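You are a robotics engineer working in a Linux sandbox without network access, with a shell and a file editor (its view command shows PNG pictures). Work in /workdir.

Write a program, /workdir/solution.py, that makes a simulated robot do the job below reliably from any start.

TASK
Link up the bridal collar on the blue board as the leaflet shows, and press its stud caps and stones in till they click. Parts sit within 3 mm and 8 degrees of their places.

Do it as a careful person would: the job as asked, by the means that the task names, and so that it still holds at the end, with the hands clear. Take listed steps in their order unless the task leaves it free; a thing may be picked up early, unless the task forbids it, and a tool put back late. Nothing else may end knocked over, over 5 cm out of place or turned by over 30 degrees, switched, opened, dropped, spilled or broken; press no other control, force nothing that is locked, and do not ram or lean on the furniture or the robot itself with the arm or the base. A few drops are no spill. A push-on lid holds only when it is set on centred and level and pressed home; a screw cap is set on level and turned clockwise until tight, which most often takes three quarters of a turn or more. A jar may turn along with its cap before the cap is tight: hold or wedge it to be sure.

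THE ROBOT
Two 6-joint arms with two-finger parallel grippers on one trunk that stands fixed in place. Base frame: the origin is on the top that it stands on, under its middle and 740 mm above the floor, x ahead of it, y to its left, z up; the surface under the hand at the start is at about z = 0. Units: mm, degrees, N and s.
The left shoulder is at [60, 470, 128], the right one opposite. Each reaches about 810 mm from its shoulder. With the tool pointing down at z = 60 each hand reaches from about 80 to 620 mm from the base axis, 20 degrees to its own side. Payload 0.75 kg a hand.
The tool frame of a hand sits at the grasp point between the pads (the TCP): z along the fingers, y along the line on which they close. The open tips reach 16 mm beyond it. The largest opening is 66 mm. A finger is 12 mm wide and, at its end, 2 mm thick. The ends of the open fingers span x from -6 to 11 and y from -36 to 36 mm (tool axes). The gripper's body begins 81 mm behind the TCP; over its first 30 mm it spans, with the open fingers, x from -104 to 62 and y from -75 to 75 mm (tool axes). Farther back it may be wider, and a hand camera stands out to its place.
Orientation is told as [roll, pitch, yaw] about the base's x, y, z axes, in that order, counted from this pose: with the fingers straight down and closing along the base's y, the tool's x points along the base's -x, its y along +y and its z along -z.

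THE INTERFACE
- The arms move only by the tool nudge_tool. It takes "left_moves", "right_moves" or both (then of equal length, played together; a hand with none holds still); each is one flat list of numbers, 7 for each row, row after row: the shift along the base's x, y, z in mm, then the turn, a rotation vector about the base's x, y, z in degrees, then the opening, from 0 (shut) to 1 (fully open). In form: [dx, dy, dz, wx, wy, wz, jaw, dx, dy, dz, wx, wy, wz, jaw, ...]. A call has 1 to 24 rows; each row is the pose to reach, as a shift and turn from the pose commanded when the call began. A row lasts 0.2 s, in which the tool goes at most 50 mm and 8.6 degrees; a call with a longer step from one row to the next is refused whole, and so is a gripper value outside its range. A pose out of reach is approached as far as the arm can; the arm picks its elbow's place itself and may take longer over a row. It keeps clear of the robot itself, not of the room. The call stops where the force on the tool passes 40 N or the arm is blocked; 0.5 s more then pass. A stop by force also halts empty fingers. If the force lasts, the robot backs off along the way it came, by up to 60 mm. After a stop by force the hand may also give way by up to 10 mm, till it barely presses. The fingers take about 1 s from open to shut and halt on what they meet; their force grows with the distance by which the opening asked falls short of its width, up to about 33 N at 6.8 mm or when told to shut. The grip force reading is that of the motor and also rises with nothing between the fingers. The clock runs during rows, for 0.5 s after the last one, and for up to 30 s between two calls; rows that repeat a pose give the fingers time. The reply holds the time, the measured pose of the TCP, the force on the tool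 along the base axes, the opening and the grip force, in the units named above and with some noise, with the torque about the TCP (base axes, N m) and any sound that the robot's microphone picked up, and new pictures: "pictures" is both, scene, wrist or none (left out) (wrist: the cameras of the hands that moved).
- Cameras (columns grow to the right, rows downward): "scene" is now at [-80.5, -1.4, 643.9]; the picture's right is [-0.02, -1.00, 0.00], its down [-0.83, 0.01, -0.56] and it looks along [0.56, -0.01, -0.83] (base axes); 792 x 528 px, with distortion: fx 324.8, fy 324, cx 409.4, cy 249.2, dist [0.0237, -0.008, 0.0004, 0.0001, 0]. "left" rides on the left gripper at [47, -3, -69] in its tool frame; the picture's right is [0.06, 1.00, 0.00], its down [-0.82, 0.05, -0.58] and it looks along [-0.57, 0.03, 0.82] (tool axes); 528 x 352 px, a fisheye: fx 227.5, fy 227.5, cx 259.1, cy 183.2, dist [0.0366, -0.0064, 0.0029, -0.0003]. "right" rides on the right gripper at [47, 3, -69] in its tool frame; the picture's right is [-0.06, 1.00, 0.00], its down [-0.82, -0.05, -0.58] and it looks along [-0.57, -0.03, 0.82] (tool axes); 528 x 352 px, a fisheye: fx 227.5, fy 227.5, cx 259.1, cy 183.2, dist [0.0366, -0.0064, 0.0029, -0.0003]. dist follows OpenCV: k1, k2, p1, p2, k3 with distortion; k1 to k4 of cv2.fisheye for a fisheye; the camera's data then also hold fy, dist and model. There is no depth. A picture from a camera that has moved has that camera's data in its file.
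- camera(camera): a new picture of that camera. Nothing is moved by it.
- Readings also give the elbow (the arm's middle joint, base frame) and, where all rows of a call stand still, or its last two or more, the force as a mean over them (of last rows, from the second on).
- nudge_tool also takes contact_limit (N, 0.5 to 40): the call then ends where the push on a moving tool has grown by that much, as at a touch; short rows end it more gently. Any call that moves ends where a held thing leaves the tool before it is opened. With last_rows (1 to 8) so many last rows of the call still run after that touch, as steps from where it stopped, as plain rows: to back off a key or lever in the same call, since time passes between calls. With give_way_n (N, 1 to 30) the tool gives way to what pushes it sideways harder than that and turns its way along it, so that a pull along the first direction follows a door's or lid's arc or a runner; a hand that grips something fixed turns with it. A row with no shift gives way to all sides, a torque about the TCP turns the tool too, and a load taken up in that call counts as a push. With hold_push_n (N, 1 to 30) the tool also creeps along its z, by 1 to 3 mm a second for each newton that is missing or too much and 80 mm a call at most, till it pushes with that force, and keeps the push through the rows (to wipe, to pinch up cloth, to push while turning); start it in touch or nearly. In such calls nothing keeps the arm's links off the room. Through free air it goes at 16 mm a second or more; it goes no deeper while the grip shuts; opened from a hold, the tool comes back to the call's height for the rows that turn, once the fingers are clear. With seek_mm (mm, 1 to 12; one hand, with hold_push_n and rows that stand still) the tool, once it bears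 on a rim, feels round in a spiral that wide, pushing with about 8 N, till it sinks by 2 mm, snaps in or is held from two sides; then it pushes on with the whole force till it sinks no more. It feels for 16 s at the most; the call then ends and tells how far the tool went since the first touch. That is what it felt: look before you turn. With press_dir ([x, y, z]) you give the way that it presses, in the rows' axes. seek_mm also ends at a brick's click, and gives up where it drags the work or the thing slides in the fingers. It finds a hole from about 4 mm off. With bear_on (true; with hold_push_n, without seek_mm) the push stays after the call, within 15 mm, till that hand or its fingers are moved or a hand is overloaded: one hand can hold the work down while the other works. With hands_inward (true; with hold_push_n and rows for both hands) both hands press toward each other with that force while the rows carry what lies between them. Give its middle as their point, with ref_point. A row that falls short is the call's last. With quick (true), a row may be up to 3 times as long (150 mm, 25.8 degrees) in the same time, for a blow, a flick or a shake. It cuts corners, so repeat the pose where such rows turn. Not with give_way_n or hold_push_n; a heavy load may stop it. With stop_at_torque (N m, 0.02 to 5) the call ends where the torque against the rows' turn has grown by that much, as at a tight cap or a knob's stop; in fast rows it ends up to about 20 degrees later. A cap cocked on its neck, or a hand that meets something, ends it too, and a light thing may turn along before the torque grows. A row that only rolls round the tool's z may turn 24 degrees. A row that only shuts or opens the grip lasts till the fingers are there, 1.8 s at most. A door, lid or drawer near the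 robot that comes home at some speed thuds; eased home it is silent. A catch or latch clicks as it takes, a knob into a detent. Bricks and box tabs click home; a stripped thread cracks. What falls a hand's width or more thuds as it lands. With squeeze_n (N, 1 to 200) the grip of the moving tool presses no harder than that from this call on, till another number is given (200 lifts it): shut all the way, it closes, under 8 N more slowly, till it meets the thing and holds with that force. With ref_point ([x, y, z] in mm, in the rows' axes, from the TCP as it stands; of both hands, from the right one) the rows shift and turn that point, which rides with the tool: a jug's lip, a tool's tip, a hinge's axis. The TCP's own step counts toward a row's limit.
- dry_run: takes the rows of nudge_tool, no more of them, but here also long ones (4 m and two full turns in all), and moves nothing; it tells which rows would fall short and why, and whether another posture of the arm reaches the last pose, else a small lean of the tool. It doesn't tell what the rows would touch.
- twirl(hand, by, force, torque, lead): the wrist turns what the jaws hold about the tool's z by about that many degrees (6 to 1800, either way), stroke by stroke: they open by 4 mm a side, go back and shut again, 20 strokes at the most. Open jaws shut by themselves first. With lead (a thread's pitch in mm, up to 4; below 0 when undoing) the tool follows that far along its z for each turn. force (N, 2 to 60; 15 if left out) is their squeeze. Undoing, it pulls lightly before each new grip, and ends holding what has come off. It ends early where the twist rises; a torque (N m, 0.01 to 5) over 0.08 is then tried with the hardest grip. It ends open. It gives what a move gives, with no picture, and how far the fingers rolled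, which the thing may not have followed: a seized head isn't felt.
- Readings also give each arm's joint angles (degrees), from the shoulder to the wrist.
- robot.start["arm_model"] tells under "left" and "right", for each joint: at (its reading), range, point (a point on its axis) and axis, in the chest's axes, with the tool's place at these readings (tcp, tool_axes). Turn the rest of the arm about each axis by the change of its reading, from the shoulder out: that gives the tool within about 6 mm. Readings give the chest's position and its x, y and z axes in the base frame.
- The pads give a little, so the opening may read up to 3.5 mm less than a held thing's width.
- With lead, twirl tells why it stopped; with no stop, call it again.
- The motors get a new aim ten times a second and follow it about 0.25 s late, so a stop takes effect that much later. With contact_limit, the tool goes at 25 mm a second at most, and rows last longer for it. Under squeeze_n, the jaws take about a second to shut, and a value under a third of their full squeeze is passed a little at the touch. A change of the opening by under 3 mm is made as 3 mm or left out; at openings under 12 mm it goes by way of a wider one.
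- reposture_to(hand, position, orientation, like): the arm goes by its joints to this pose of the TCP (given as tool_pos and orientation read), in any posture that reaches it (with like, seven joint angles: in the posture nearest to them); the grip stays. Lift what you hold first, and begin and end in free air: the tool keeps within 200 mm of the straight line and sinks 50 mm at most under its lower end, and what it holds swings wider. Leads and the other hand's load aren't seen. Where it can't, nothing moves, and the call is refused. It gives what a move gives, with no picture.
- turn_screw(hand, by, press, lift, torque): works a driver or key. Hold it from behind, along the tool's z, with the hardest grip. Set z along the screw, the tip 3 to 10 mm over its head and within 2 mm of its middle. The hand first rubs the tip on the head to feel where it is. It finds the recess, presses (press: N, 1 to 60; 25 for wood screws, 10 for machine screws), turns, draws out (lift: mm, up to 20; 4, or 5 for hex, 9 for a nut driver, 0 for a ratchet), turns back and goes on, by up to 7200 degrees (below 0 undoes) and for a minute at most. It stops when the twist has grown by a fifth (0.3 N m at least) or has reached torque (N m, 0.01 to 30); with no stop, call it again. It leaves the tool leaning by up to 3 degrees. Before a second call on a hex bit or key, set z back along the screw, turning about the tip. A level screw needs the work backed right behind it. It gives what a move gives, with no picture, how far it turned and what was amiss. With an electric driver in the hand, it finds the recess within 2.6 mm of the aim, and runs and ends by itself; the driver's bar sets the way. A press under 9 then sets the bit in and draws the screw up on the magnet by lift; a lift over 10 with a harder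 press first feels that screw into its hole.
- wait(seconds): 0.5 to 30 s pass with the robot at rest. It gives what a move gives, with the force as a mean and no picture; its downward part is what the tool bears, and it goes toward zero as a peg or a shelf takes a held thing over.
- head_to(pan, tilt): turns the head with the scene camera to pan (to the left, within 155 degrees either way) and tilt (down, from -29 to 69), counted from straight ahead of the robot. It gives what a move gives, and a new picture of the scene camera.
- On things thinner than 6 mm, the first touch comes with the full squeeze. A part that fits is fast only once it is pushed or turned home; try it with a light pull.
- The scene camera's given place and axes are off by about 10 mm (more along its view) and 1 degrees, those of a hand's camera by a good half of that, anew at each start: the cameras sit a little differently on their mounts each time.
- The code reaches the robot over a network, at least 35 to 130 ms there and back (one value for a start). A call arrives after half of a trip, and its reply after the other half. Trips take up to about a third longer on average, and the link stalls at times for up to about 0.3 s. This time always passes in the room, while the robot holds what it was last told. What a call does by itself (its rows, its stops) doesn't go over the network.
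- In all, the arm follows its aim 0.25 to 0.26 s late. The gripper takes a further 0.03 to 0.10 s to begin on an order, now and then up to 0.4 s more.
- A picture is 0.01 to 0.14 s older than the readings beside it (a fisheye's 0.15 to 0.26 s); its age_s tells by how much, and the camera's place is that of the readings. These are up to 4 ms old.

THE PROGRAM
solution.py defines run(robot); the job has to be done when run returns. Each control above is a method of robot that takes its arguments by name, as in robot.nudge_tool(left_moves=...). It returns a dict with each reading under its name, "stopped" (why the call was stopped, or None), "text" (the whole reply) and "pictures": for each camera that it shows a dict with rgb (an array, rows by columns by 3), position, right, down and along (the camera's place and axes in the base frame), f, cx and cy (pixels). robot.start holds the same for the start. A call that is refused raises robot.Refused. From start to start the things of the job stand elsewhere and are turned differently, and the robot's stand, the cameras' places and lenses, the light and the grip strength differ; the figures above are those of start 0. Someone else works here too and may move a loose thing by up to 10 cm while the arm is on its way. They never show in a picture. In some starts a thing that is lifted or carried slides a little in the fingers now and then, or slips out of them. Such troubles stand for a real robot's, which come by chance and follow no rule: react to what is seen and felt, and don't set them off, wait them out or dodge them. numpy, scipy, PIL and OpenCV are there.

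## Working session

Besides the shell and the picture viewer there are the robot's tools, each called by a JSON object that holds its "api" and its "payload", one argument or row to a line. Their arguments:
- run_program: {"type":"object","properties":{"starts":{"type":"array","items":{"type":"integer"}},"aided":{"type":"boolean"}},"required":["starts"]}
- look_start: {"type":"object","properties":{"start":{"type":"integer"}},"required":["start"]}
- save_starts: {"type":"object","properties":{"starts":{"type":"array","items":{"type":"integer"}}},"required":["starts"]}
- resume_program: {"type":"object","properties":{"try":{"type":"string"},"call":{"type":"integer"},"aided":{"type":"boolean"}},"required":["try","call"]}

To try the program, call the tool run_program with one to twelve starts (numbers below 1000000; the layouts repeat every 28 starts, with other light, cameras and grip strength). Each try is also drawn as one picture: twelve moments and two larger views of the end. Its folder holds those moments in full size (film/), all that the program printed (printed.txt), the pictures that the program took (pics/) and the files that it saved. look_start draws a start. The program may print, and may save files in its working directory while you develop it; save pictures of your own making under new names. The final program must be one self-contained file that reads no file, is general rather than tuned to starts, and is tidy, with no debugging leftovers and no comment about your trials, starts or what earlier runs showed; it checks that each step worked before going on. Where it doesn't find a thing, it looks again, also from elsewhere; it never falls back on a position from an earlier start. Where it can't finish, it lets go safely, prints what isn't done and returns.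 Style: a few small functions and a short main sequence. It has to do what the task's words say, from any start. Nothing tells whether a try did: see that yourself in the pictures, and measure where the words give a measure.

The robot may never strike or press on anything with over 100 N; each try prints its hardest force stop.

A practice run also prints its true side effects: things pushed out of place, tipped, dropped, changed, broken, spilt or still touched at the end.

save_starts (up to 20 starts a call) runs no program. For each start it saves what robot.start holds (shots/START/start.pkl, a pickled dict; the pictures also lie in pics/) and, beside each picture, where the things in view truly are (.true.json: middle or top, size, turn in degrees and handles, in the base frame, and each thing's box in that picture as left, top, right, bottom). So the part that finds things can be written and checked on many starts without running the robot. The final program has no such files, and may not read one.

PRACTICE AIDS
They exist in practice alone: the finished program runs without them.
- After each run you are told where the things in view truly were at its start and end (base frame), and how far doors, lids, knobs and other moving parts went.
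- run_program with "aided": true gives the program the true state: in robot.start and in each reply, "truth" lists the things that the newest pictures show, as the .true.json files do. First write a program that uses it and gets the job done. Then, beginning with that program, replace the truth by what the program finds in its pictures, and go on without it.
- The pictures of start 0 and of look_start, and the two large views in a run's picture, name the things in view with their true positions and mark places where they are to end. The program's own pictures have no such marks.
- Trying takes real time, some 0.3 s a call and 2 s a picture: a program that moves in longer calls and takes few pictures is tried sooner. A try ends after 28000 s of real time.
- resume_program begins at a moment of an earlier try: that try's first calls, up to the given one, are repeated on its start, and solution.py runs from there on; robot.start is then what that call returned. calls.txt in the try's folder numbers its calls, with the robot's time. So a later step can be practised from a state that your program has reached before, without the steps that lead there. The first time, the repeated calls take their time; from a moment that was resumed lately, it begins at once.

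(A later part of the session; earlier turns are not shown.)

View /workdir/v/a.png

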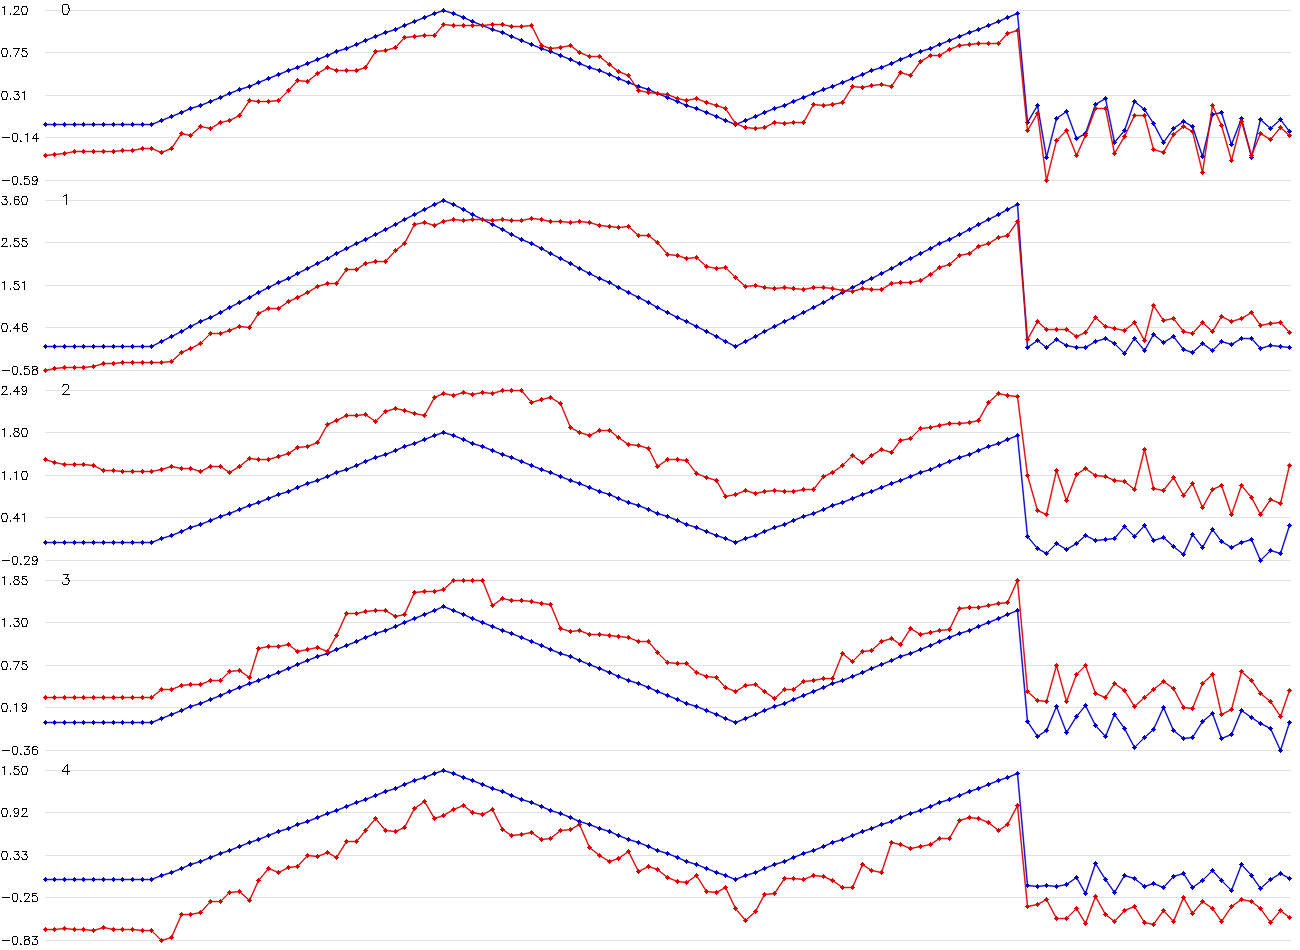

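```bash
cd /workdir && ls && cat src/a_head.py src/d_arm.py src/z_dev.py
```

```text
armfit.py
ba_board.pkl
ba_board.py
ba_fing.pkl
ba_fing.py
ba_plate.pkl
ba_plate.py
bezfit.py
cams005.pkl
explib.py
geo.py
jl.py
mont.py
ov.py
pics
plot.py
runs
shots
solution.py
src
start0
t_servo.py
v
"""Link up the bridal collar on the blue board, then press in its stud caps and stones.

The arm readings are too coarse for this work, so each hand camera is first tied to its own
fingertips and to the board. Every part is then measured in the fingers and steered onto its place.
Lengths are in mm, angles in degrees, poses are 4 x 4 matrices.
"""
import cv2
import numpy as np
from scipy import ndimage, optimize
from scipy.spatial.transform import Rotation


class Trouble(Exception):
    """A step did not work."""


# ---------------------------------------------------------------- poses

def pose(shift=(0, 0, 0), turn=(0, 0, 0)):
    T = np.eye(4)
    T[:3, :3] = cv2.Rodrigues(np.radians(np.asarray(turn, float)))[0]
    T[:3, 3] = shift
    return T


def flat(x, y, z=0.0, yaw=0.0):
    return pose((x, y, z), (0, 0, yaw))


def inv(T):
    return np.linalg.inv(T)


def carry(T, points):
    return np.asarray(points, float) @ T[:3, :3].T + T[:3, 3]


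def gap(A, B):
    """The shift and the rotation vector that lead from pose B to pose A."""
    turn = Rotation.from_matrix(A[:3, :3] @ B[:3, :3].T).as_rotvec(degrees=True)
    return np.r_[A[:3, 3] - B[:3, 3], turn]


def yaw_of(T):
    return np.degrees(np.arctan2(T[1, 0], T[0, 0]))


def tilt_of(T):
    return np.degrees(np.arccos(np.clip(T[2, 2], -1, 1)))


def raised(T, height):
    return pose((0, 0, height)) @ T


def unit(v):
    return v / (np.linalg.norm(v, axis=-1, keepdims=True) + 1e-12)


# ---------------------------------------------------------------- one arm

UPPER_ARM, FOREARM, WRIST = (59.55, 0.0, 300.0), 300.0, 199.7
JOINT_AXES = np.eye(3)[[2, 1, 1, 2, 1, 2]]
FINGERS_DOWN = pose(turn=(0, 180, 0))
FULL_OPENING = 66.0


class Arm:
    """Moves an arm by its joint angles and makes up for the play that friction gives each joint."""

    def __init__(self, robot, side):
        self.robot, self.side = robot, side
        self.shoulder = np.array([60.0, 470.0 if side == "left" else -470.0, 128.0])
        self.offsets = np.zeros(6)                  # true joint angles less the read ones
        self.mount = np.eye(4)                      # camera in the tool frame
        self.play = np.array([[0.0, half] for half in (0.25, 1.0, 0.5, 0.35, 0.33, 0.3)])
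        self.play_doubt = np.array([np.diag([0.3, 0.3 * half]) ** 2 for half in self.play[:, 1]])
        self.opening = FULL_OPENING
        self.read(robot.start)
        self.aim = self.q.copy()                    # the joint angles last commanded

    def forward(self, q, jacobian=False):
        T, points, axes = pose(self.shoulder), [], []
        links = ((0, 0, 0), (0, 0, 0), UPPER_ARM, (0, 0, FOREARM), (0, 0, 0), (0, 0, 0))
        for link, axis, angle in zip(links, JOINT_AXES, q):
            T = T @ pose(link, axis * angle)
            points.append(T[:3, 3])
            axes.append(T[:3, :3] @ axis)
        T = T @ pose((0, 0, WRIST))
        if not jacobian:
            return T
        return T, np.r_[np.radians(np.cross(axes, T[:3, 3] - np.array(points))).T, np.transpose(axes)]

    def stretch(self, T):
        """Distance from the shoulder to the wrist with the tool at T."""
        return np.linalg.norm(carry(T, (0, 0, -WRIST)) - self.shoulder)

    def inverse(self, T):
        x, y, z = carry(T, (0, 0, -WRIST)) - self.shoulder
        upper, kink = np.hypot(UPPER_ARM[0], UPPER_ARM[2]), np.arctan2(UPPER_ARM[0], UPPER_ARM[2])
        bend = np.arccos(np.clip((x * x + y * y + z * z - upper ** 2 - FOREARM ** 2) / (2 * upper * FOREARM), -1, 1))
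        lift = np.arctan2(np.hypot(x, y), z) - np.arctan2(FOREARM * np.sin(bend), upper + FOREARM * np.cos(bend))
        q = np.degrees([np.arctan2(y, x), lift - kink, bend + kink])
        R = (pose(turn=(0, 0, q[0])) @ pose(turn=(0, q[1] + q[2], 0)))[:3, :3].T @ T[:3, :3]
        return np.r_[q, np.degrees([np.arctan2(R[1, 2], R[0, 2]), np.arccos(R[2, 2]), np.arctan2(R[2, 1], -R[2, 0])])]

    def read(self, reply):
        self.reply = reply
        T = pose(reply[self.side + "_tool_pos"])
        T[:3, :3] = Rotation.from_euler("xyz", reply[self.side + "_orientation"], degrees=True).as_matrix()
        self.q = self.inverse(T @ FINGERS_DOWN)
        self.width = reply[self.side + "_grip_width"]

    def command(self, aims, **options):
        """Play a list of joint aims, split into rows and calls of the allowed length."""
        poses = [self.forward(self.aim)]
        for aim in aims:
            step = gap(self.forward(aim), poses[-1])
            count = int(max(np.linalg.norm(step[:3]) / 42, np.linalg.norm(step[3:]) / 7.8)) + 1
            poses += [self.forward(self.aim + (aim - self.aim) * (i + 1) / count) for i in range(count)]
            self.aim = np.array(aim)
        for first in range(0, len(poses) - 1, 24):
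            rows = [np.r_[gap(T, poses[first]), self.opening / FULL_OPENING] for T in poses[first + 1:first + 25]]
            self.read(self.robot.nudge_tool(**{self.side + "_moves": np.ravel(rows).tolist()}, **options))
            if self.reply["stopped"]:
                self.aim = self.q + self.play[:, 0]
                raise Trouble(f"the {self.side} arm was stopped: {self.reply['stopped']}")

    def follow(self, path, rest=1, learn=True):
        """Lead the joints through a list of angles, each aim set beyond its angle by the joint's play."""
        start, last, lead, way, aims = self.q, self.q, self.aim - self.q, np.zeros(6), []
        for q in path:
            way = np.where(abs(q - last) > 1e-3, np.sign(q - last), way)
            lead = np.where(way != 0, self.play[:, 0] + way * self.play[:, 1], lead)
            aims.append(q + lead)
            last = q
        self.command(aims + aims[-1:] * rest)
        if learn:
            self.learn_play(way, self.q - start, last - start)

    def learn_play(self, way, moved, asked):
        travel = np.linalg.norm(moved[:3])
        for j in range(6):
            doubt = self.play_doubt[j] + np.diag([1.0, 0.4]) * (0.001 + 0.001 * min(travel, 40)) * self.play[j, 1]
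            if way[j]:
                row = np.array([1, way[j]])
                miss = self.aim[j] - self.q[j] - row @ self.play[j]
                if abs(moved[j]) < 0.3 * min(abs(asked[j]), 0.1):
                    miss += 0.08 * way[j] * self.play[j, 1] ** 0.5
                gain = doubt @ row / (row @ doubt @ row + 0.001 * self.play[j, 1])
                self.play[j] += gain * miss
                self.play[j, 1] = np.clip(self.play[j, 1], 0.08, 2.5)
                doubt = doubt - np.outer(gain, row @ doubt)
            self.play_doubt[j] = doubt

    def settle(self, goal, within=0.2, tries=5):
        """Creep up on a goal for the read tool pose till the fingertips are that near to it."""
        weight = 1 / np.array([0.05, 0.05, 0.1, 0.4, 0.4, 0.5])
        for attempt in range(tries + 1):
            T, J = self.forward(self.q, jacobian=True)
            miss = gap(goal, T)
            tips = miss[:3] + np.cross(np.radians(miss[3:]), 20 * T[:3, 2])
            done = np.hypot(*tips[:2]) < within and abs(tips[2]) < 2 * within and abs(miss[3:]).max() < 0.5 + within
            if done or attempt == tries:
                return done
            J[:3] += np.cross(np.radians(J[3:].T), 20 * T[:3, 2]).T
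            free = np.ones(6, bool)
            for _ in range(3):
                step = np.zeros(6)
                A = J[:, free] * weight[:, None]
                step[free] = np.linalg.solve(A.T @ A + np.eye(free.sum()), A.T @ (np.r_[tips, miss[3:]] * weight))
                free &= abs(step) > (0.03, 0.03, 0.04, 0.04, 0.04, 0.3)
            self.follow([self.q + step * free])



# ---- development logging
import pickle as _pickle, time as _time, traceback as _tb
LOG = []


class _Rec:
    def __init__(self, robot):
        self._r = robot
        self.start = robot.start
        self.Refused = robot.Refused
        self._keep('start', {}, robot.start)

    def _keep(self, name, kw, r):
        d = dict(r)
        d['pictures'] = {c: {k: v for k, v in p.items() if k != 'rgb'} for c, p in (r.get('pictures') or {}).items()}
        LOG.append((name, kw, d))
        extra = [l for l in r['text'].split('\n') if l and not l.startswith(('t:', 'left_', 'right_', 'left joints', 'right joints', 'chest', 'head', 'pictures'))]
        if extra:
            print('  [%d t=%s]' % (len(LOG) - 1, r.get('t')), extra)

    def __getattr__(self, name):
        def call(**kw):
            r = getattr(self._r, name)(**kw)
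            self._keep(name, kw, r)
            return r
        return call


_run = run


def run(robot):
    np.set_printoptions(precision=2, suppress=True, linewidth=200)
    try:
        _run(_Rec(robot))
    finally:
        _pickle.dump(LOG, open('log.pkl', 'wb'))
        print('cpu', round(_time.process_time(), 1))
```

```bash
cd /workdir && cat geo.py mont.py plot.py jl.py t_servo.py ba_plate.py ba_fing.py
```

```text
import numpy as np, cv2, json, pickle, glob
from scipy.spatial.transform import Rotation as Rot
from scipy.optimize import least_squares
from scipy import ndimage as ndi
def load(path):
    c=json.load(open(path[:-4]+'.json')); c['rgb']=cv2.imread(path)[:,:,::-1].copy(); c['path']=path
    return c
def campose(c):
    R=np.array([c['right'],c['down'],c['along']],float).T
    u,s,v=np.linalg.svd(R); T=np.eye(4); T[:3,:3]=u@v; T[:3,3]=c['position']; return T
def inv(T):
    I=np.eye(4); I[:3,:3]=T[:3,:3].T; I[:3,3]=-T[:3,:3].T@T[:3,3]; return I
def app(T,P): return np.asarray(P)@T[:3,:3].T+T[:3,3]
def mk(t=(0,0,0),w=(0,0,0)):
    T=np.eye(4); T[:3,:3]=Rot.from_rotvec(w,degrees=True).as_matrix(); T[:3,3]=t; return T
def proj(c,P):
    k=c['dist']
    if c['model']=='fisheye':
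        r=np.hypot(P[...,0],P[...,1])+1e-9; th=np.arctan2(r,P[...,2]); t2=th*th
        s=th*(1+t2*(k[0]+t2*(k[1]+t2*(k[2]+t2*k[3]))))/r
        return np.stack([c['f']*s*P[...,0]+c['cx'],c['fy']*s*P[...,1]+c['cy']],-1)
    x=P[...,0]/P[...,2]; y=P[...,1]/P[...,2]; r2=x*x+y*y; s=1+r2*(k[0]+r2*(k[1]+r2*k[4]))
    return np.stack([c['f']*(x*s+2*k[2]*x*y+k[3]*(r2+2*x*x))+c['cx'],c['fy']*(y*s+k[2]*(r2+2*y*y)+2*k[3]*x*y)+c['cy']],-1)
def rays(c,uv):
    uv=np.asarray(uv,float).reshape(-1,1,2); K=np.array([[c['f'],0,c['cx']],[0,c['fy'],c['cy']],[0,0,1]]); D=np.array(c['dist'],float)
    n=(cv2.fisheye.undistortPoints(uv,K,D) if c['model']=='fisheye' else cv2.undistortPoints(uv,K,D)).reshape(-1,2)
    d=np.c_[n,np.ones(len(n))]; return d/np.linalg.norm(d,axis=1)[:,None]
def ortho(c,Tco,x0,x1,y0,y1,z,s):
    """image with x to the right, y up"""
    xs=np.arange(x0,x1,1/s); ys=np.arange(y1,y0,-1/s); X,Y=np.meshgrid(xs,ys)
    uv=proj(c,app(Tco,np.stack([X,Y,0*X+z],-1))).astype(np.float32)
    return cv2.remap(c['rgb'],uv[...,0],uv[...,1],cv2.INTER_CUBIC)
def grid(im,x0,x1,y0,y1,s,step=10):
    im=im.copy()
    for x in np.arange(np.ceil(x0/step)*step,x1,step):
        cv2.putText(im,str(int(x)),(int((x-x0)*s)-8,10),0,0.35,(255,0,0))
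        for y in np.arange(np.ceil(y0/step)*step,y1,step): cv2.circle(im,(int(round((x-x0)*s)),int(round((y1-y)*s))),1,(255,0,0),-1)
    for y in np.arange(np.ceil(y0/step)*step,y1,step): cv2.putText(im,str(int(y)),(0,int((y1-y)*s)+4),0,0.35,(255,0,0))
    return im
def save(p,rgb): cv2.imwrite(p,np.ascontiguousarray(rgb[:,:,::-1]))
R0=np.diag([-1.,1,-1])
def tool(r,s):
    T=np.eye(4); T[:3,:3]=Rot.from_euler('xyz',r[s+'_orientation'],degrees=True).as_matrix()@R0; T[:3,3]=r[s+'_tool_pos']; return T
def about(p,a,deg):
    T=mk(w=np.array(a)/np.linalg.norm(a)*deg); T[:3,3]=p-T[:3,:3]@p; return T
JI=[0,1,3,4,5,6]
def fk(m,q):
    T=np.eye(4); P=[];A=[]
    for j,qq in zip(JI,q):
        p=np.array(m['point'][j])+(0,0,128); a=np.array(m['axis'][j])
        P.append(app(T,p)); A.append(T[:3,:3]@a); T=T@about(p,a,qq-m['at'][j])
    E=np.eye(4); E[:3,:3]=Rot.from_matrix(np.array(m['tool_axes']).T).as_matrix(); E[:3,3]=np.array(m['tcp'])+(0,0,128)
    T=T@E; P=np.array(P);A=np.array(A)
    return T,np.r_[np.cross(A,T[:3,3]-P).T*np.pi/180,A.T]
def err(A,B): return np.r_[A[:3,3]-B[:3,3],Rot.from_matrix(A[:3,:3]@B[:3,:3].T).as_rotvec(degrees=True)]
def ik(m,T,q):
    q=np.array(q,float)
    for i in range(8):
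        F,J=fk(m,q); q+=np.linalg.solve(J,err(T,F))
    return q
np.set_printoptions(precision=2,suppress=True,linewidth=200)
import sys, cv2, numpy as np
def mont(files, cols, out, scale=1.0, crop=None, interp=cv2.INTER_CUBIC, label=True):
    ims=[]
    for f in files:
        im=cv2.imread(f) if isinstance(f,str) else f
        if crop: im=im[crop[1]:crop[3],crop[0]:crop[2]]
        im=cv2.resize(im,None,fx=scale,fy=scale,interpolation=interp if scale>1 else cv2.INTER_AREA)
        if label and isinstance(f,str): cv2.putText(im,f[-24:],(4,14),cv2.FONT_HERSHEY_SIMPLEX,0.45,(0,255,255),1)
        ims.append(im)
    h=max(i.shape[0] for i in ims); w=max(i.shape[1] for i in ims)
    rows=(len(ims)+cols-1)//cols
    M=np.zeros((rows*h,cols*w,3),np.uint8)
    for k,i in enumerate(ims):
        M[k//cols*h:k//cols*h+i.shape[0],k%cols*w:k%cols*w+i.shape[1]]=i
    cv2.imwrite(out,M)
import numpy as np, cv2
def plot(series,w=1300,h=190,title=''):
    im=np.full((h,w,3),255,np.uint8); X=np.concatenate([s[0] for s in series]); Y=np.concatenate([s[1] for s in series])
    x0,x1,y0,y1=X.min(),X.max()+1e-9,Y.min(),Y.max()+1e-9
    f=lambda x,y:(int(45+(x-x0)/(x1-x0)*(w-55)),int(h-10-(y-y0)/(y1-y0)*(h-20)))
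    for y in np.linspace(y0,y1,5): cv2.line(im,f(x0,y),f(x1,y),(225,225,225)); cv2.putText(im,'%.2f'%y,(0,f(x0,y)[1]+4),0,.4,(0,0,0))
    for s,c in zip(series,[(200,0,0),(0,0,220),(0,150,0),(0,150,200),(150,0,150),(0,0,0)]):
        P=[f(a,b) for a,b in zip(*s)]
        for a,b in zip(P,P[1:]): cv2.line(im,a,b,c,1,cv2.LINE_AA)
        for a in P: cv2.circle(im,a,2,c,-1)
    cv2.putText(im,title,(60,14),0,.5,(0,0,0)); return im
import pickle,sys,glob,numpy as np
exec(open('src/a_head.py').read()); exec(open('src/d_arm.py').read())
np.set_printoptions(precision=2,suppress=True,linewidth=200)
def joints(run,side):
    LOG=pickle.load(open(glob.glob(f'runs/{run}*/log.pkl')[0],'rb'))
    class R: start=LOG[0][2]
    A=Arm(R,side); C=A.forward(A.q); out=[]
    for name,kw,r in LOG[1:]:
        if side+'_moves' in kw:
            rows=np.array(kw[side+'_moves']).reshape(-1,7); aims=[]
            for m in rows:
                T=C.copy(); T[:3,:3]=pose(turn=m[3:6])[:3,:3]@C[:3,:3]; T[:3,3]+=m[:3]; aims.append(A.inverse(T))
            C=T; A.read(r); out.append((r['t'],np.array(aims),A.q.copy(),r))
    return out
if __name__=='__main__':
    o=joints(sys.argv[1],sys.argv[2]); 
    for a,b in list(zip(o,o[1:]))[int(sys.argv[3]):int(sys.argv[4])]:
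        print('%5.1f'%b[0],' | '.join('%5.2f %5.2f %5.2f'%(b[1][-1][j]-a[1][-1][j],b[2][j]-a[2][j],b[1][-1][j]-b[2][j]) for j in range(5)))
def run(robot):
    rng=np.random.default_rng(0)
    A=Arm(robot,'right')
    G=flat(250,-60,90,60)@FINGERS_DOWN
    q0=A.inverse(G); A.command([q0,q0])
    for k in range(10): A.command([q0])
    st=np.array([.04,.12,.06,.05,.05,0])
    for k in list(range(0,30))+list(range(30,0,-1))+list(range(0,30)): A.command([q0+st*k])
    half=np.array([.25,1.1,.45,.3,.3,0])
    for k in range(14):
        q=q0+rng.normal(0,.15,6)
        A.command([q+half*a*(-1)**i for i,a in enumerate(np.linspace(2.2,0,12))]+[q])
    for k in range(14):
        q=q0+rng.normal(0,.15,6)
        A.command([q+half*a*(-1)**(i//2) for i,a in enumerate(np.linspace(2.0,0.3,22))]+[q])
from geo import *
import ba_board as bb
x,_,_=pickle.load(open('ba_board.pkl','rb'))
P=bb.polys(x)
pend=np.array([(11,12),(17,3),(17,-22),(11,-64),(0,-74),(-11,-64),(-17,-22),(-17,3),(-11,12)],float)
link=np.array([(-11,12),(11,12),(17,3),(17,-18),(0,-38),(-17,-18),(-17,3)],float)
def R2(a): a=np.radians(a); return np.array([[np.cos(a),-np.sin(a)],[np.sin(a),np.cos(a)]])
def f(p):
    return np.r_[(P[0]*p[0]-pend-(0,p[1])).ravel(),(P[1]*p[0]-link@R2(p[4]).T-p[2:4]).ravel(),(np.roll(P[3],-1,0)*p[0]-link@R2(p[7]).T-p[5:7]).ravel()]
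r=least_squares(f,[1.05,-23,-50,-10,-32,-80,20,-64]); print(r.x.round(4).tolist(),np.abs(r.fun).max()); p=r.x
for L in (26.5,27,27.5):
    print(L,(-L,p[1]),p[2:4]+R2(p[4])@(L,0),p[2:4]+R2(p[4])@(-L,0),p[5:7]+R2(p[7])@(L,0))
print(P[5]*p[0])
W=pickle.load(open('cams005.pkl','rb'))
pp='runs/005_start1/pics/'
def seg(a,b,z0,z1,n,m=1.0):
    a=np.array(a,float);b=np.array(b,float);L=np.linalg.norm(b-a);t=np.linspace(m/L,1-m/L,n)[:,None];d=(b-a)/L
    return np.c_[a+(b-a)*t,np.tile([-d[1],d[0],z0,z1],(n,1))]
def arc(c,r,a0,a1,z0,z1,n,s=1):
    a=np.radians(np.linspace(a0,a1,n)); return np.c_[c[0]+r*np.cos(a),c[1]+r*np.sin(a),s*np.cos(a),s*np.sin(a),0*a+z0,0*a+z1]
names='t grow L rl nw lz0 lz1 rh ringx ringy ringr ringz0 ringz1 plz1 tipL tipP'.split()
x0=np.array([2,0,26.5,6.5,3.5,2,4,2.7,61,20,5.5,0,2,2,-38,-74.])
def shape(kind,x):
    t,g,L,rl,nw,lz0,lz1,rh,rx,ry,rr,rz0,rz1,plz1,tl,tp=x
    H=[(0,12),(11,12),(17,3)],([(17,-5),(17,-22),(11,-64),(0,tp)] if kind=='pendant' else [(17,-5),(17,-18),(0,tl)])
    S=[seg(a,b,0,t,n) for h in H for a,b,n in zip(h,h[1:],(7,10,8) if h is H[1] else (7,5))]
    S=np.concatenate(S); S[:,:2]+=g*S[:,2:4]
    z=(lz0,lz1) if kind=='link' else (0,plz1)
    lug=np.r_[arc((L,0),rl,-130,130,*z,20),seg((17.5,nw),(21,nw),*z,2),seg((21,-nw),(17.5,-nw),*z,2)]
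    if kind=='link': lug=np.r_[lug,arc((L,0),rh,0,330,*z,12,-1)]
    m=np.array([-1,1,-1,1,1,1])
    if kind in('pendant','link'): return np.r_[S,S*m,lug,lug*m]
    A=np.r_[S,S*m,lug*m,arc((rx,ry),rr,-120,190,rz0,rz1,16)]
    return A if kind=='right' else A*m
def pts(S,T):
    cam=inv(T)[:3,3]; z=np.where(((cam[:2]-S[:,:2])*S[:,2:4]).sum(1)>0,S[:,4],S[:,5])
    return np.c_[S[:,:2],z]
def measure(c,T,S,w):
    Pn=pts(S,T); uv=proj(c,app(T,Pn)); t=proj(c,app(T,Pn+0.1*np.c_[S[:,3],-S[:,2],0*S[:,0]]))-uv; t/=np.linalg.norm(t,axis=1)[:,None]; n=np.c_[t[:,1],-t[:,0]]
    o=proj(c,app(T,Pn+0.1*np.c_[S[:,2:4],0*S[:,0]]))-uv; n*=np.sign((n*o).sum(1))[:,None]
    s=np.arange(-w-4,w+4.01,0.25); Q=uv[:,None]+n[:,None]*s[None,:,None]
    im=c['rgb'].astype(np.float32); Y=im[...,0]-im[...,2]
    pr=ndi.map_coordinates(Y,[Q[...,1],Q[...,0]],order=1)
    f=-ndi.gaussian_filter1d(pr,3,axis=1,order=1)*4; f[:,:16]=0; f[:,-16:]=0
    i=f.argmax(1).clip(1,len(s)-2); r=np.arange(len(i)); a,b,cc=f[r,i-1],f[r,i],f[r,i+1]
    off=s[i]+0.25*0.5*(a-cc)/(a-2*b+cc-1e-9)
    ok=(b>12)&(np.abs(off)<w-0.3)&(ndi.map_coordinates(im.sum(2),[Q[:,-8,1],Q[:,-8,0]],order=1)>140)
    return ok,uv+n*off[:,None],n
D=[]
for kind,ns,cen,yaw,o in (('pendant',(7,11,15,18,22,26,30,33,37),(220,197),-148,(0.5,32.5)),('link',(45,49,53,56,60,63,67,71,75),(295,315),77,(-0.5,13)),('right',(82,86,90,93,97,101,105,108,112),(344,181),-86,(-16,8)),('left',(119,123,126,130,133,137,140,144,147),(428,313),163,(16,8))):
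    for n in ns:
        fn=pp+f'{n:03d}_left.png'; D.append([kind,load(fn),inv(W[fn])@mk((*cen,0),(0,0,yaw))@mk((*o,0))])
upd=bb.upd
x=x0.copy()
for it,w in enumerate((8,5,3,2,2,2)):
    M=[measure(c,T,shape(k,x),w) for k,c,T in D]
    def res(i,T,x):
        ok,q,n=M[i]; return ((proj(D[i][1],app(T,pts(shape(D[i][0],x),T)))-q)*n).sum(1)[ok]
    for gn in range(3):
        nx=len(x); H=np.zeros((nx+6*len(D),)*2); g=np.zeros(len(H)); rs=[]
        for i,(k,c,T) in enumerate(D):
            r=res(i,T,x); rs.append(r)
            J=np.stack([(res(i,T,x+np.eye(nx)[k]*1e-4)-r)/1e-4 for k in range(nx)]+[(res(i,T@mk(*(np.eye(6)[k]*1e-4).reshape(2,3)),x)-r)/1e-4 for k in range(6)],1).clip(-20,20)
            Wt=1/(1+(r/(0.2*w))**2); idx=np.r_[:nx,nx+6*i:nx+6*i+6]
            H[np.ix_(idx,idx)]+=J.T@(J*Wt[:,None]); g[idx]+=J.T@(Wt*r)
            if it<2: H[idx[-4:-1],idx[-4:-1]]+=30
        H+=np.eye(len(H))*1e-2
        if it<1: H[:nx,:nx]+=np.eye(nx)*1e3
        d=-np.linalg.solve(H,g); x+=d[:nx]
        for i in range(len(D)): D[i][2]=D[i][2]@mk(*d[nx+6*i:nx+6*i+6].reshape(2,3))
print(dict(zip(names,x.round(2).tolist())))
for (k,c,T),r in zip(D,rs):
    A=W[c['path']]@T; print(k,c['path'][-12:],len(r),round(1.48*np.median(np.abs(r)),2),A[:3,3],Rot.from_matrix(A[:3,:3]).as_euler('zyx',degrees=True))
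pickle.dump([(k,c['path'],T) for k,c,T in D],open('ba_plate.pkl','wb'))
from geo import *
p='runs/006_start1/pics/'
def nominal(side):
    s=1 if side=='left' else -1
    R=np.array([[0.0585*s,0.9983,0],[-0.8165,0.0478*s,-0.5755],[-0.5745,0.0337*s,0.8178]]).T
    T=np.eye(4); T[:3,:3]=Rot.from_matrix(R).as_matrix(); T[:3,3]=(47,-3*s,-69); return T
M={'left':[], 'right':[]}
for i in range(28):
    d=pickle.load(open(f'shots/{i}/start.pkl','rb'))
    for s in M: M[s].append(inv(tool(d,s))@campose(d['pictures'][s]))
for s in M:
    A=np.mean(M[s],0); print(s,A[:3].round(4).tolist(),np.std(M[s],0)[:3,3],Rot.from_matrix(A[:3,:3]).as_rotvec(degrees=True).round(3).tolist()); 
NOM={s:mk(np.mean(M[s],0)[:3,3],Rot.from_matrix(np.mean(M[s],0)[:3,:3]).as_rotvec(degrees=True)) for s in M}
D=[];G=[]
for s,ns in (('left',(3,5,6,7,9,11,13)),('right',(14,15,17,18,19,22,23))):
    G.append([s,NOM[s].copy()])
    for n,j in zip(ns,(1,.75,.5,.3,.15,.5,1)): D.append((load(p+f'{n:03d}_{s}.png'),len(G)-1,66*j))
G[0][1]=G[0][1]@mk((-1.9,-7,-8.1)); G[1][1]=G[1][1]@mk((1.4,.4,-2.9))
for i in range(2,28):
    d=pickle.load(open(f'shots/{i}/start.pkl','rb'))
    for s in M: G.append([s,NOM[s].copy()]); D.append((d['pictures'][s],len(G)-1,66))
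c=D[0][0]; Tc=inv(G[0][1])
def tri(obs,x0): return least_squares(lambda x:np.concatenate([proj(c,app(Tc,(x+(0,w/2,0))*(1,sg,1)))-uv for w,sg,uv in obs]),x0).x
N=tri([(66,-1,(189.5,155.7)),(66,1,(336,163)),(33,-1,(226,156.5))],[4,0,16]); F=tri([(66,-1,(191.6,173.6)),(66,1,(332,178.6)),(33,-1,(227,175))],[-4,0,16])
A=tri([(66,-1,(71,212)),(0,-1,(193.6,226)),(66,1,(452,227))],[20,20,-30]); Cc=tri([(66,-1,(149,350)),(66,1,(371,350)),(33,-1,(195,350))],[-20,0,-40])
print(N,F,A,Cc)
# A0 A1 B0 B1 C0 C1
x=np.r_[N+(A-N)*.06,N+(A-N)*.85,N+(F-N)*.25,N+(F-N)*.75,F+(Cc-F)*.05,F+(Cc-F)*.9]
x0=x.copy(); NS=(20,5,30); OUT=np.array([[1,1,1],[0,-1,1],[0,-1,0]],float)
def pts(x,w):
    L=x.reshape(3,2,3); P=np.concatenate([a+(b-a)*np.linspace(0,1,n)[:,None] for (a,b),n in zip(L,NS)])+(0,w/2,0)
    t=np.concatenate([np.tile(b-a,(n,1)) for (a,b),n in zip(L,NS)]); o=np.repeat(OUT,NS,0); m=(1,-1,1)
    return np.r_[P,P*m],np.r_[t,t*m],np.r_[o,o*m]
def measure(c,T,x,wd,w):
    Pn,t,o=pts(x,wd); uv=proj(c,app(T,Pn)); t=proj(c,app(T,Pn+0.001*t))-uv; t/=np.linalg.norm(t,axis=1)[:,None]; n=np.c_[t[:,1],-t[:,0]]
    n*=np.sign((n*(proj(c,app(T,Pn+.01*o))-uv)).sum(1))[:,None]
    s=np.arange(-w-4,w+4.01,0.25); Q=uv[:,None]+n[:,None]*s[None,:,None]
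    pr=ndi.map_coordinates(c['rgb'].astype(np.float32).mean(2),[Q[...,1],Q[...,0]],order=1,mode='nearest')
    f=ndi.gaussian_filter1d(pr,3,axis=1,order=1)*4; f*=np.roll(pr,10,1)<70; f[:,:16]=0; f[:,-16:]=0
    i=f.argmax(1).clip(1,len(s)-2); r=np.arange(len(i)); a,b,cc=f[r,i-1],f[r,i],f[r,i+1]
    off=s[i]+0.25*0.5*(a-cc)/(a-2*b+cc-1e-9)
    ok=(b>8)&(np.abs(off)<w-0.3)&(uv[:,1]<348)
    return ok,uv+n*off[:,None],n
dw=np.zeros(len(D))
for it,w in enumerate((30,20,10,5,3,2,2,2)):
    Ms=[measure(c,inv(G[g][1]),x,wd+dw[i],w) for i,(c,g,wd) in enumerate(D)]
    def res(i,T,x,e=0):
        ok,q,n=Ms[i]; return ((proj(D[i][0],app(inv(T),pts(x,D[i][2]+dw[i]+e)[0]))-q)*n).sum(1)[ok]
    for gn in range(3):
        nx=18; n0=nx+6*len(G); H=np.zeros((n0+len(D),)*2); gr=np.zeros(len(H)); rs=[]
        for i,(c,g,wd) in enumerate(D):
            T=G[g][1]; r=res(i,T,x); rs.append(r)
            J=np.stack([(res(i,T,x+np.eye(nx)[k]*1e-4)-r)/1e-4 for k in range(nx)]+[(res(i,T@mk(*(np.eye(6)[k]*1e-4).reshape(2,3)),x)-r)/1e-4 for k in range(6)]+[(res(i,T,x,1e-4)-r)/1e-4],1)
            Wt=1/(1+(r/(0.15*w))**2)/(0.15*w)**2; idx=np.r_[:nx,nx+6*g:nx+6*g+6,n0+i]
            H[np.ix_(idx,idx)]+=J.T@(J*Wt[:,None]); gr[idx]+=J.T@(Wt*r)
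            H[n0+i,n0+i]+=1/0.05**2; gr[n0+i]+=dw[i]/0.05**2
        for g,(s,T) in enumerate(G):
            E=inv(NOM[s])@T; e=np.r_[E[:3,3],Rot.from_matrix(E[:3,:3]).as_rotvec(degrees=True)]; pw=1/np.array([4,4,6,.6,.6,.6])**2; idx=np.arange(nx+6*g,nx+6*g+6)
            H[idx,idx]+=pw; gr[idx]+=pw*e
        for k in range(6):
            t=x0.reshape(3,2,3)[k//2]; t=t[1]-t[0]; t/=np.linalg.norm(t); H[3*k:3*k+3,3*k:3*k+3]+=np.outer(t,t)*10+np.eye(3)*(3 if it<2 else .01)
        d=-np.linalg.solve(H,gr); x+=d[:nx]; dw+=d[n0:]
        for g in range(len(G)): G[g][1]=G[g][1]@mk(*d[nx+6*g:nx+6*g+6].reshape(2,3))
print(x.reshape(6,3).round(2).tolist()); print(dw[:14])
print([(len(r),float(round(1.48*np.median(np.abs(r)),2))) for r in rs])
E=np.array([np.r_[(inv(NOM[s])@T)[:3,3],Rot.from_matrix((inv(NOM[s])@T)[:3,:3]).as_rotvec(degrees=True)] for s,T in G]); print(E[:8]); print(E.mean(0),E.std(0),np.abs(E).max(0))
pickle.dump((x,G),open('ba_fing.pkl','wb'))
```

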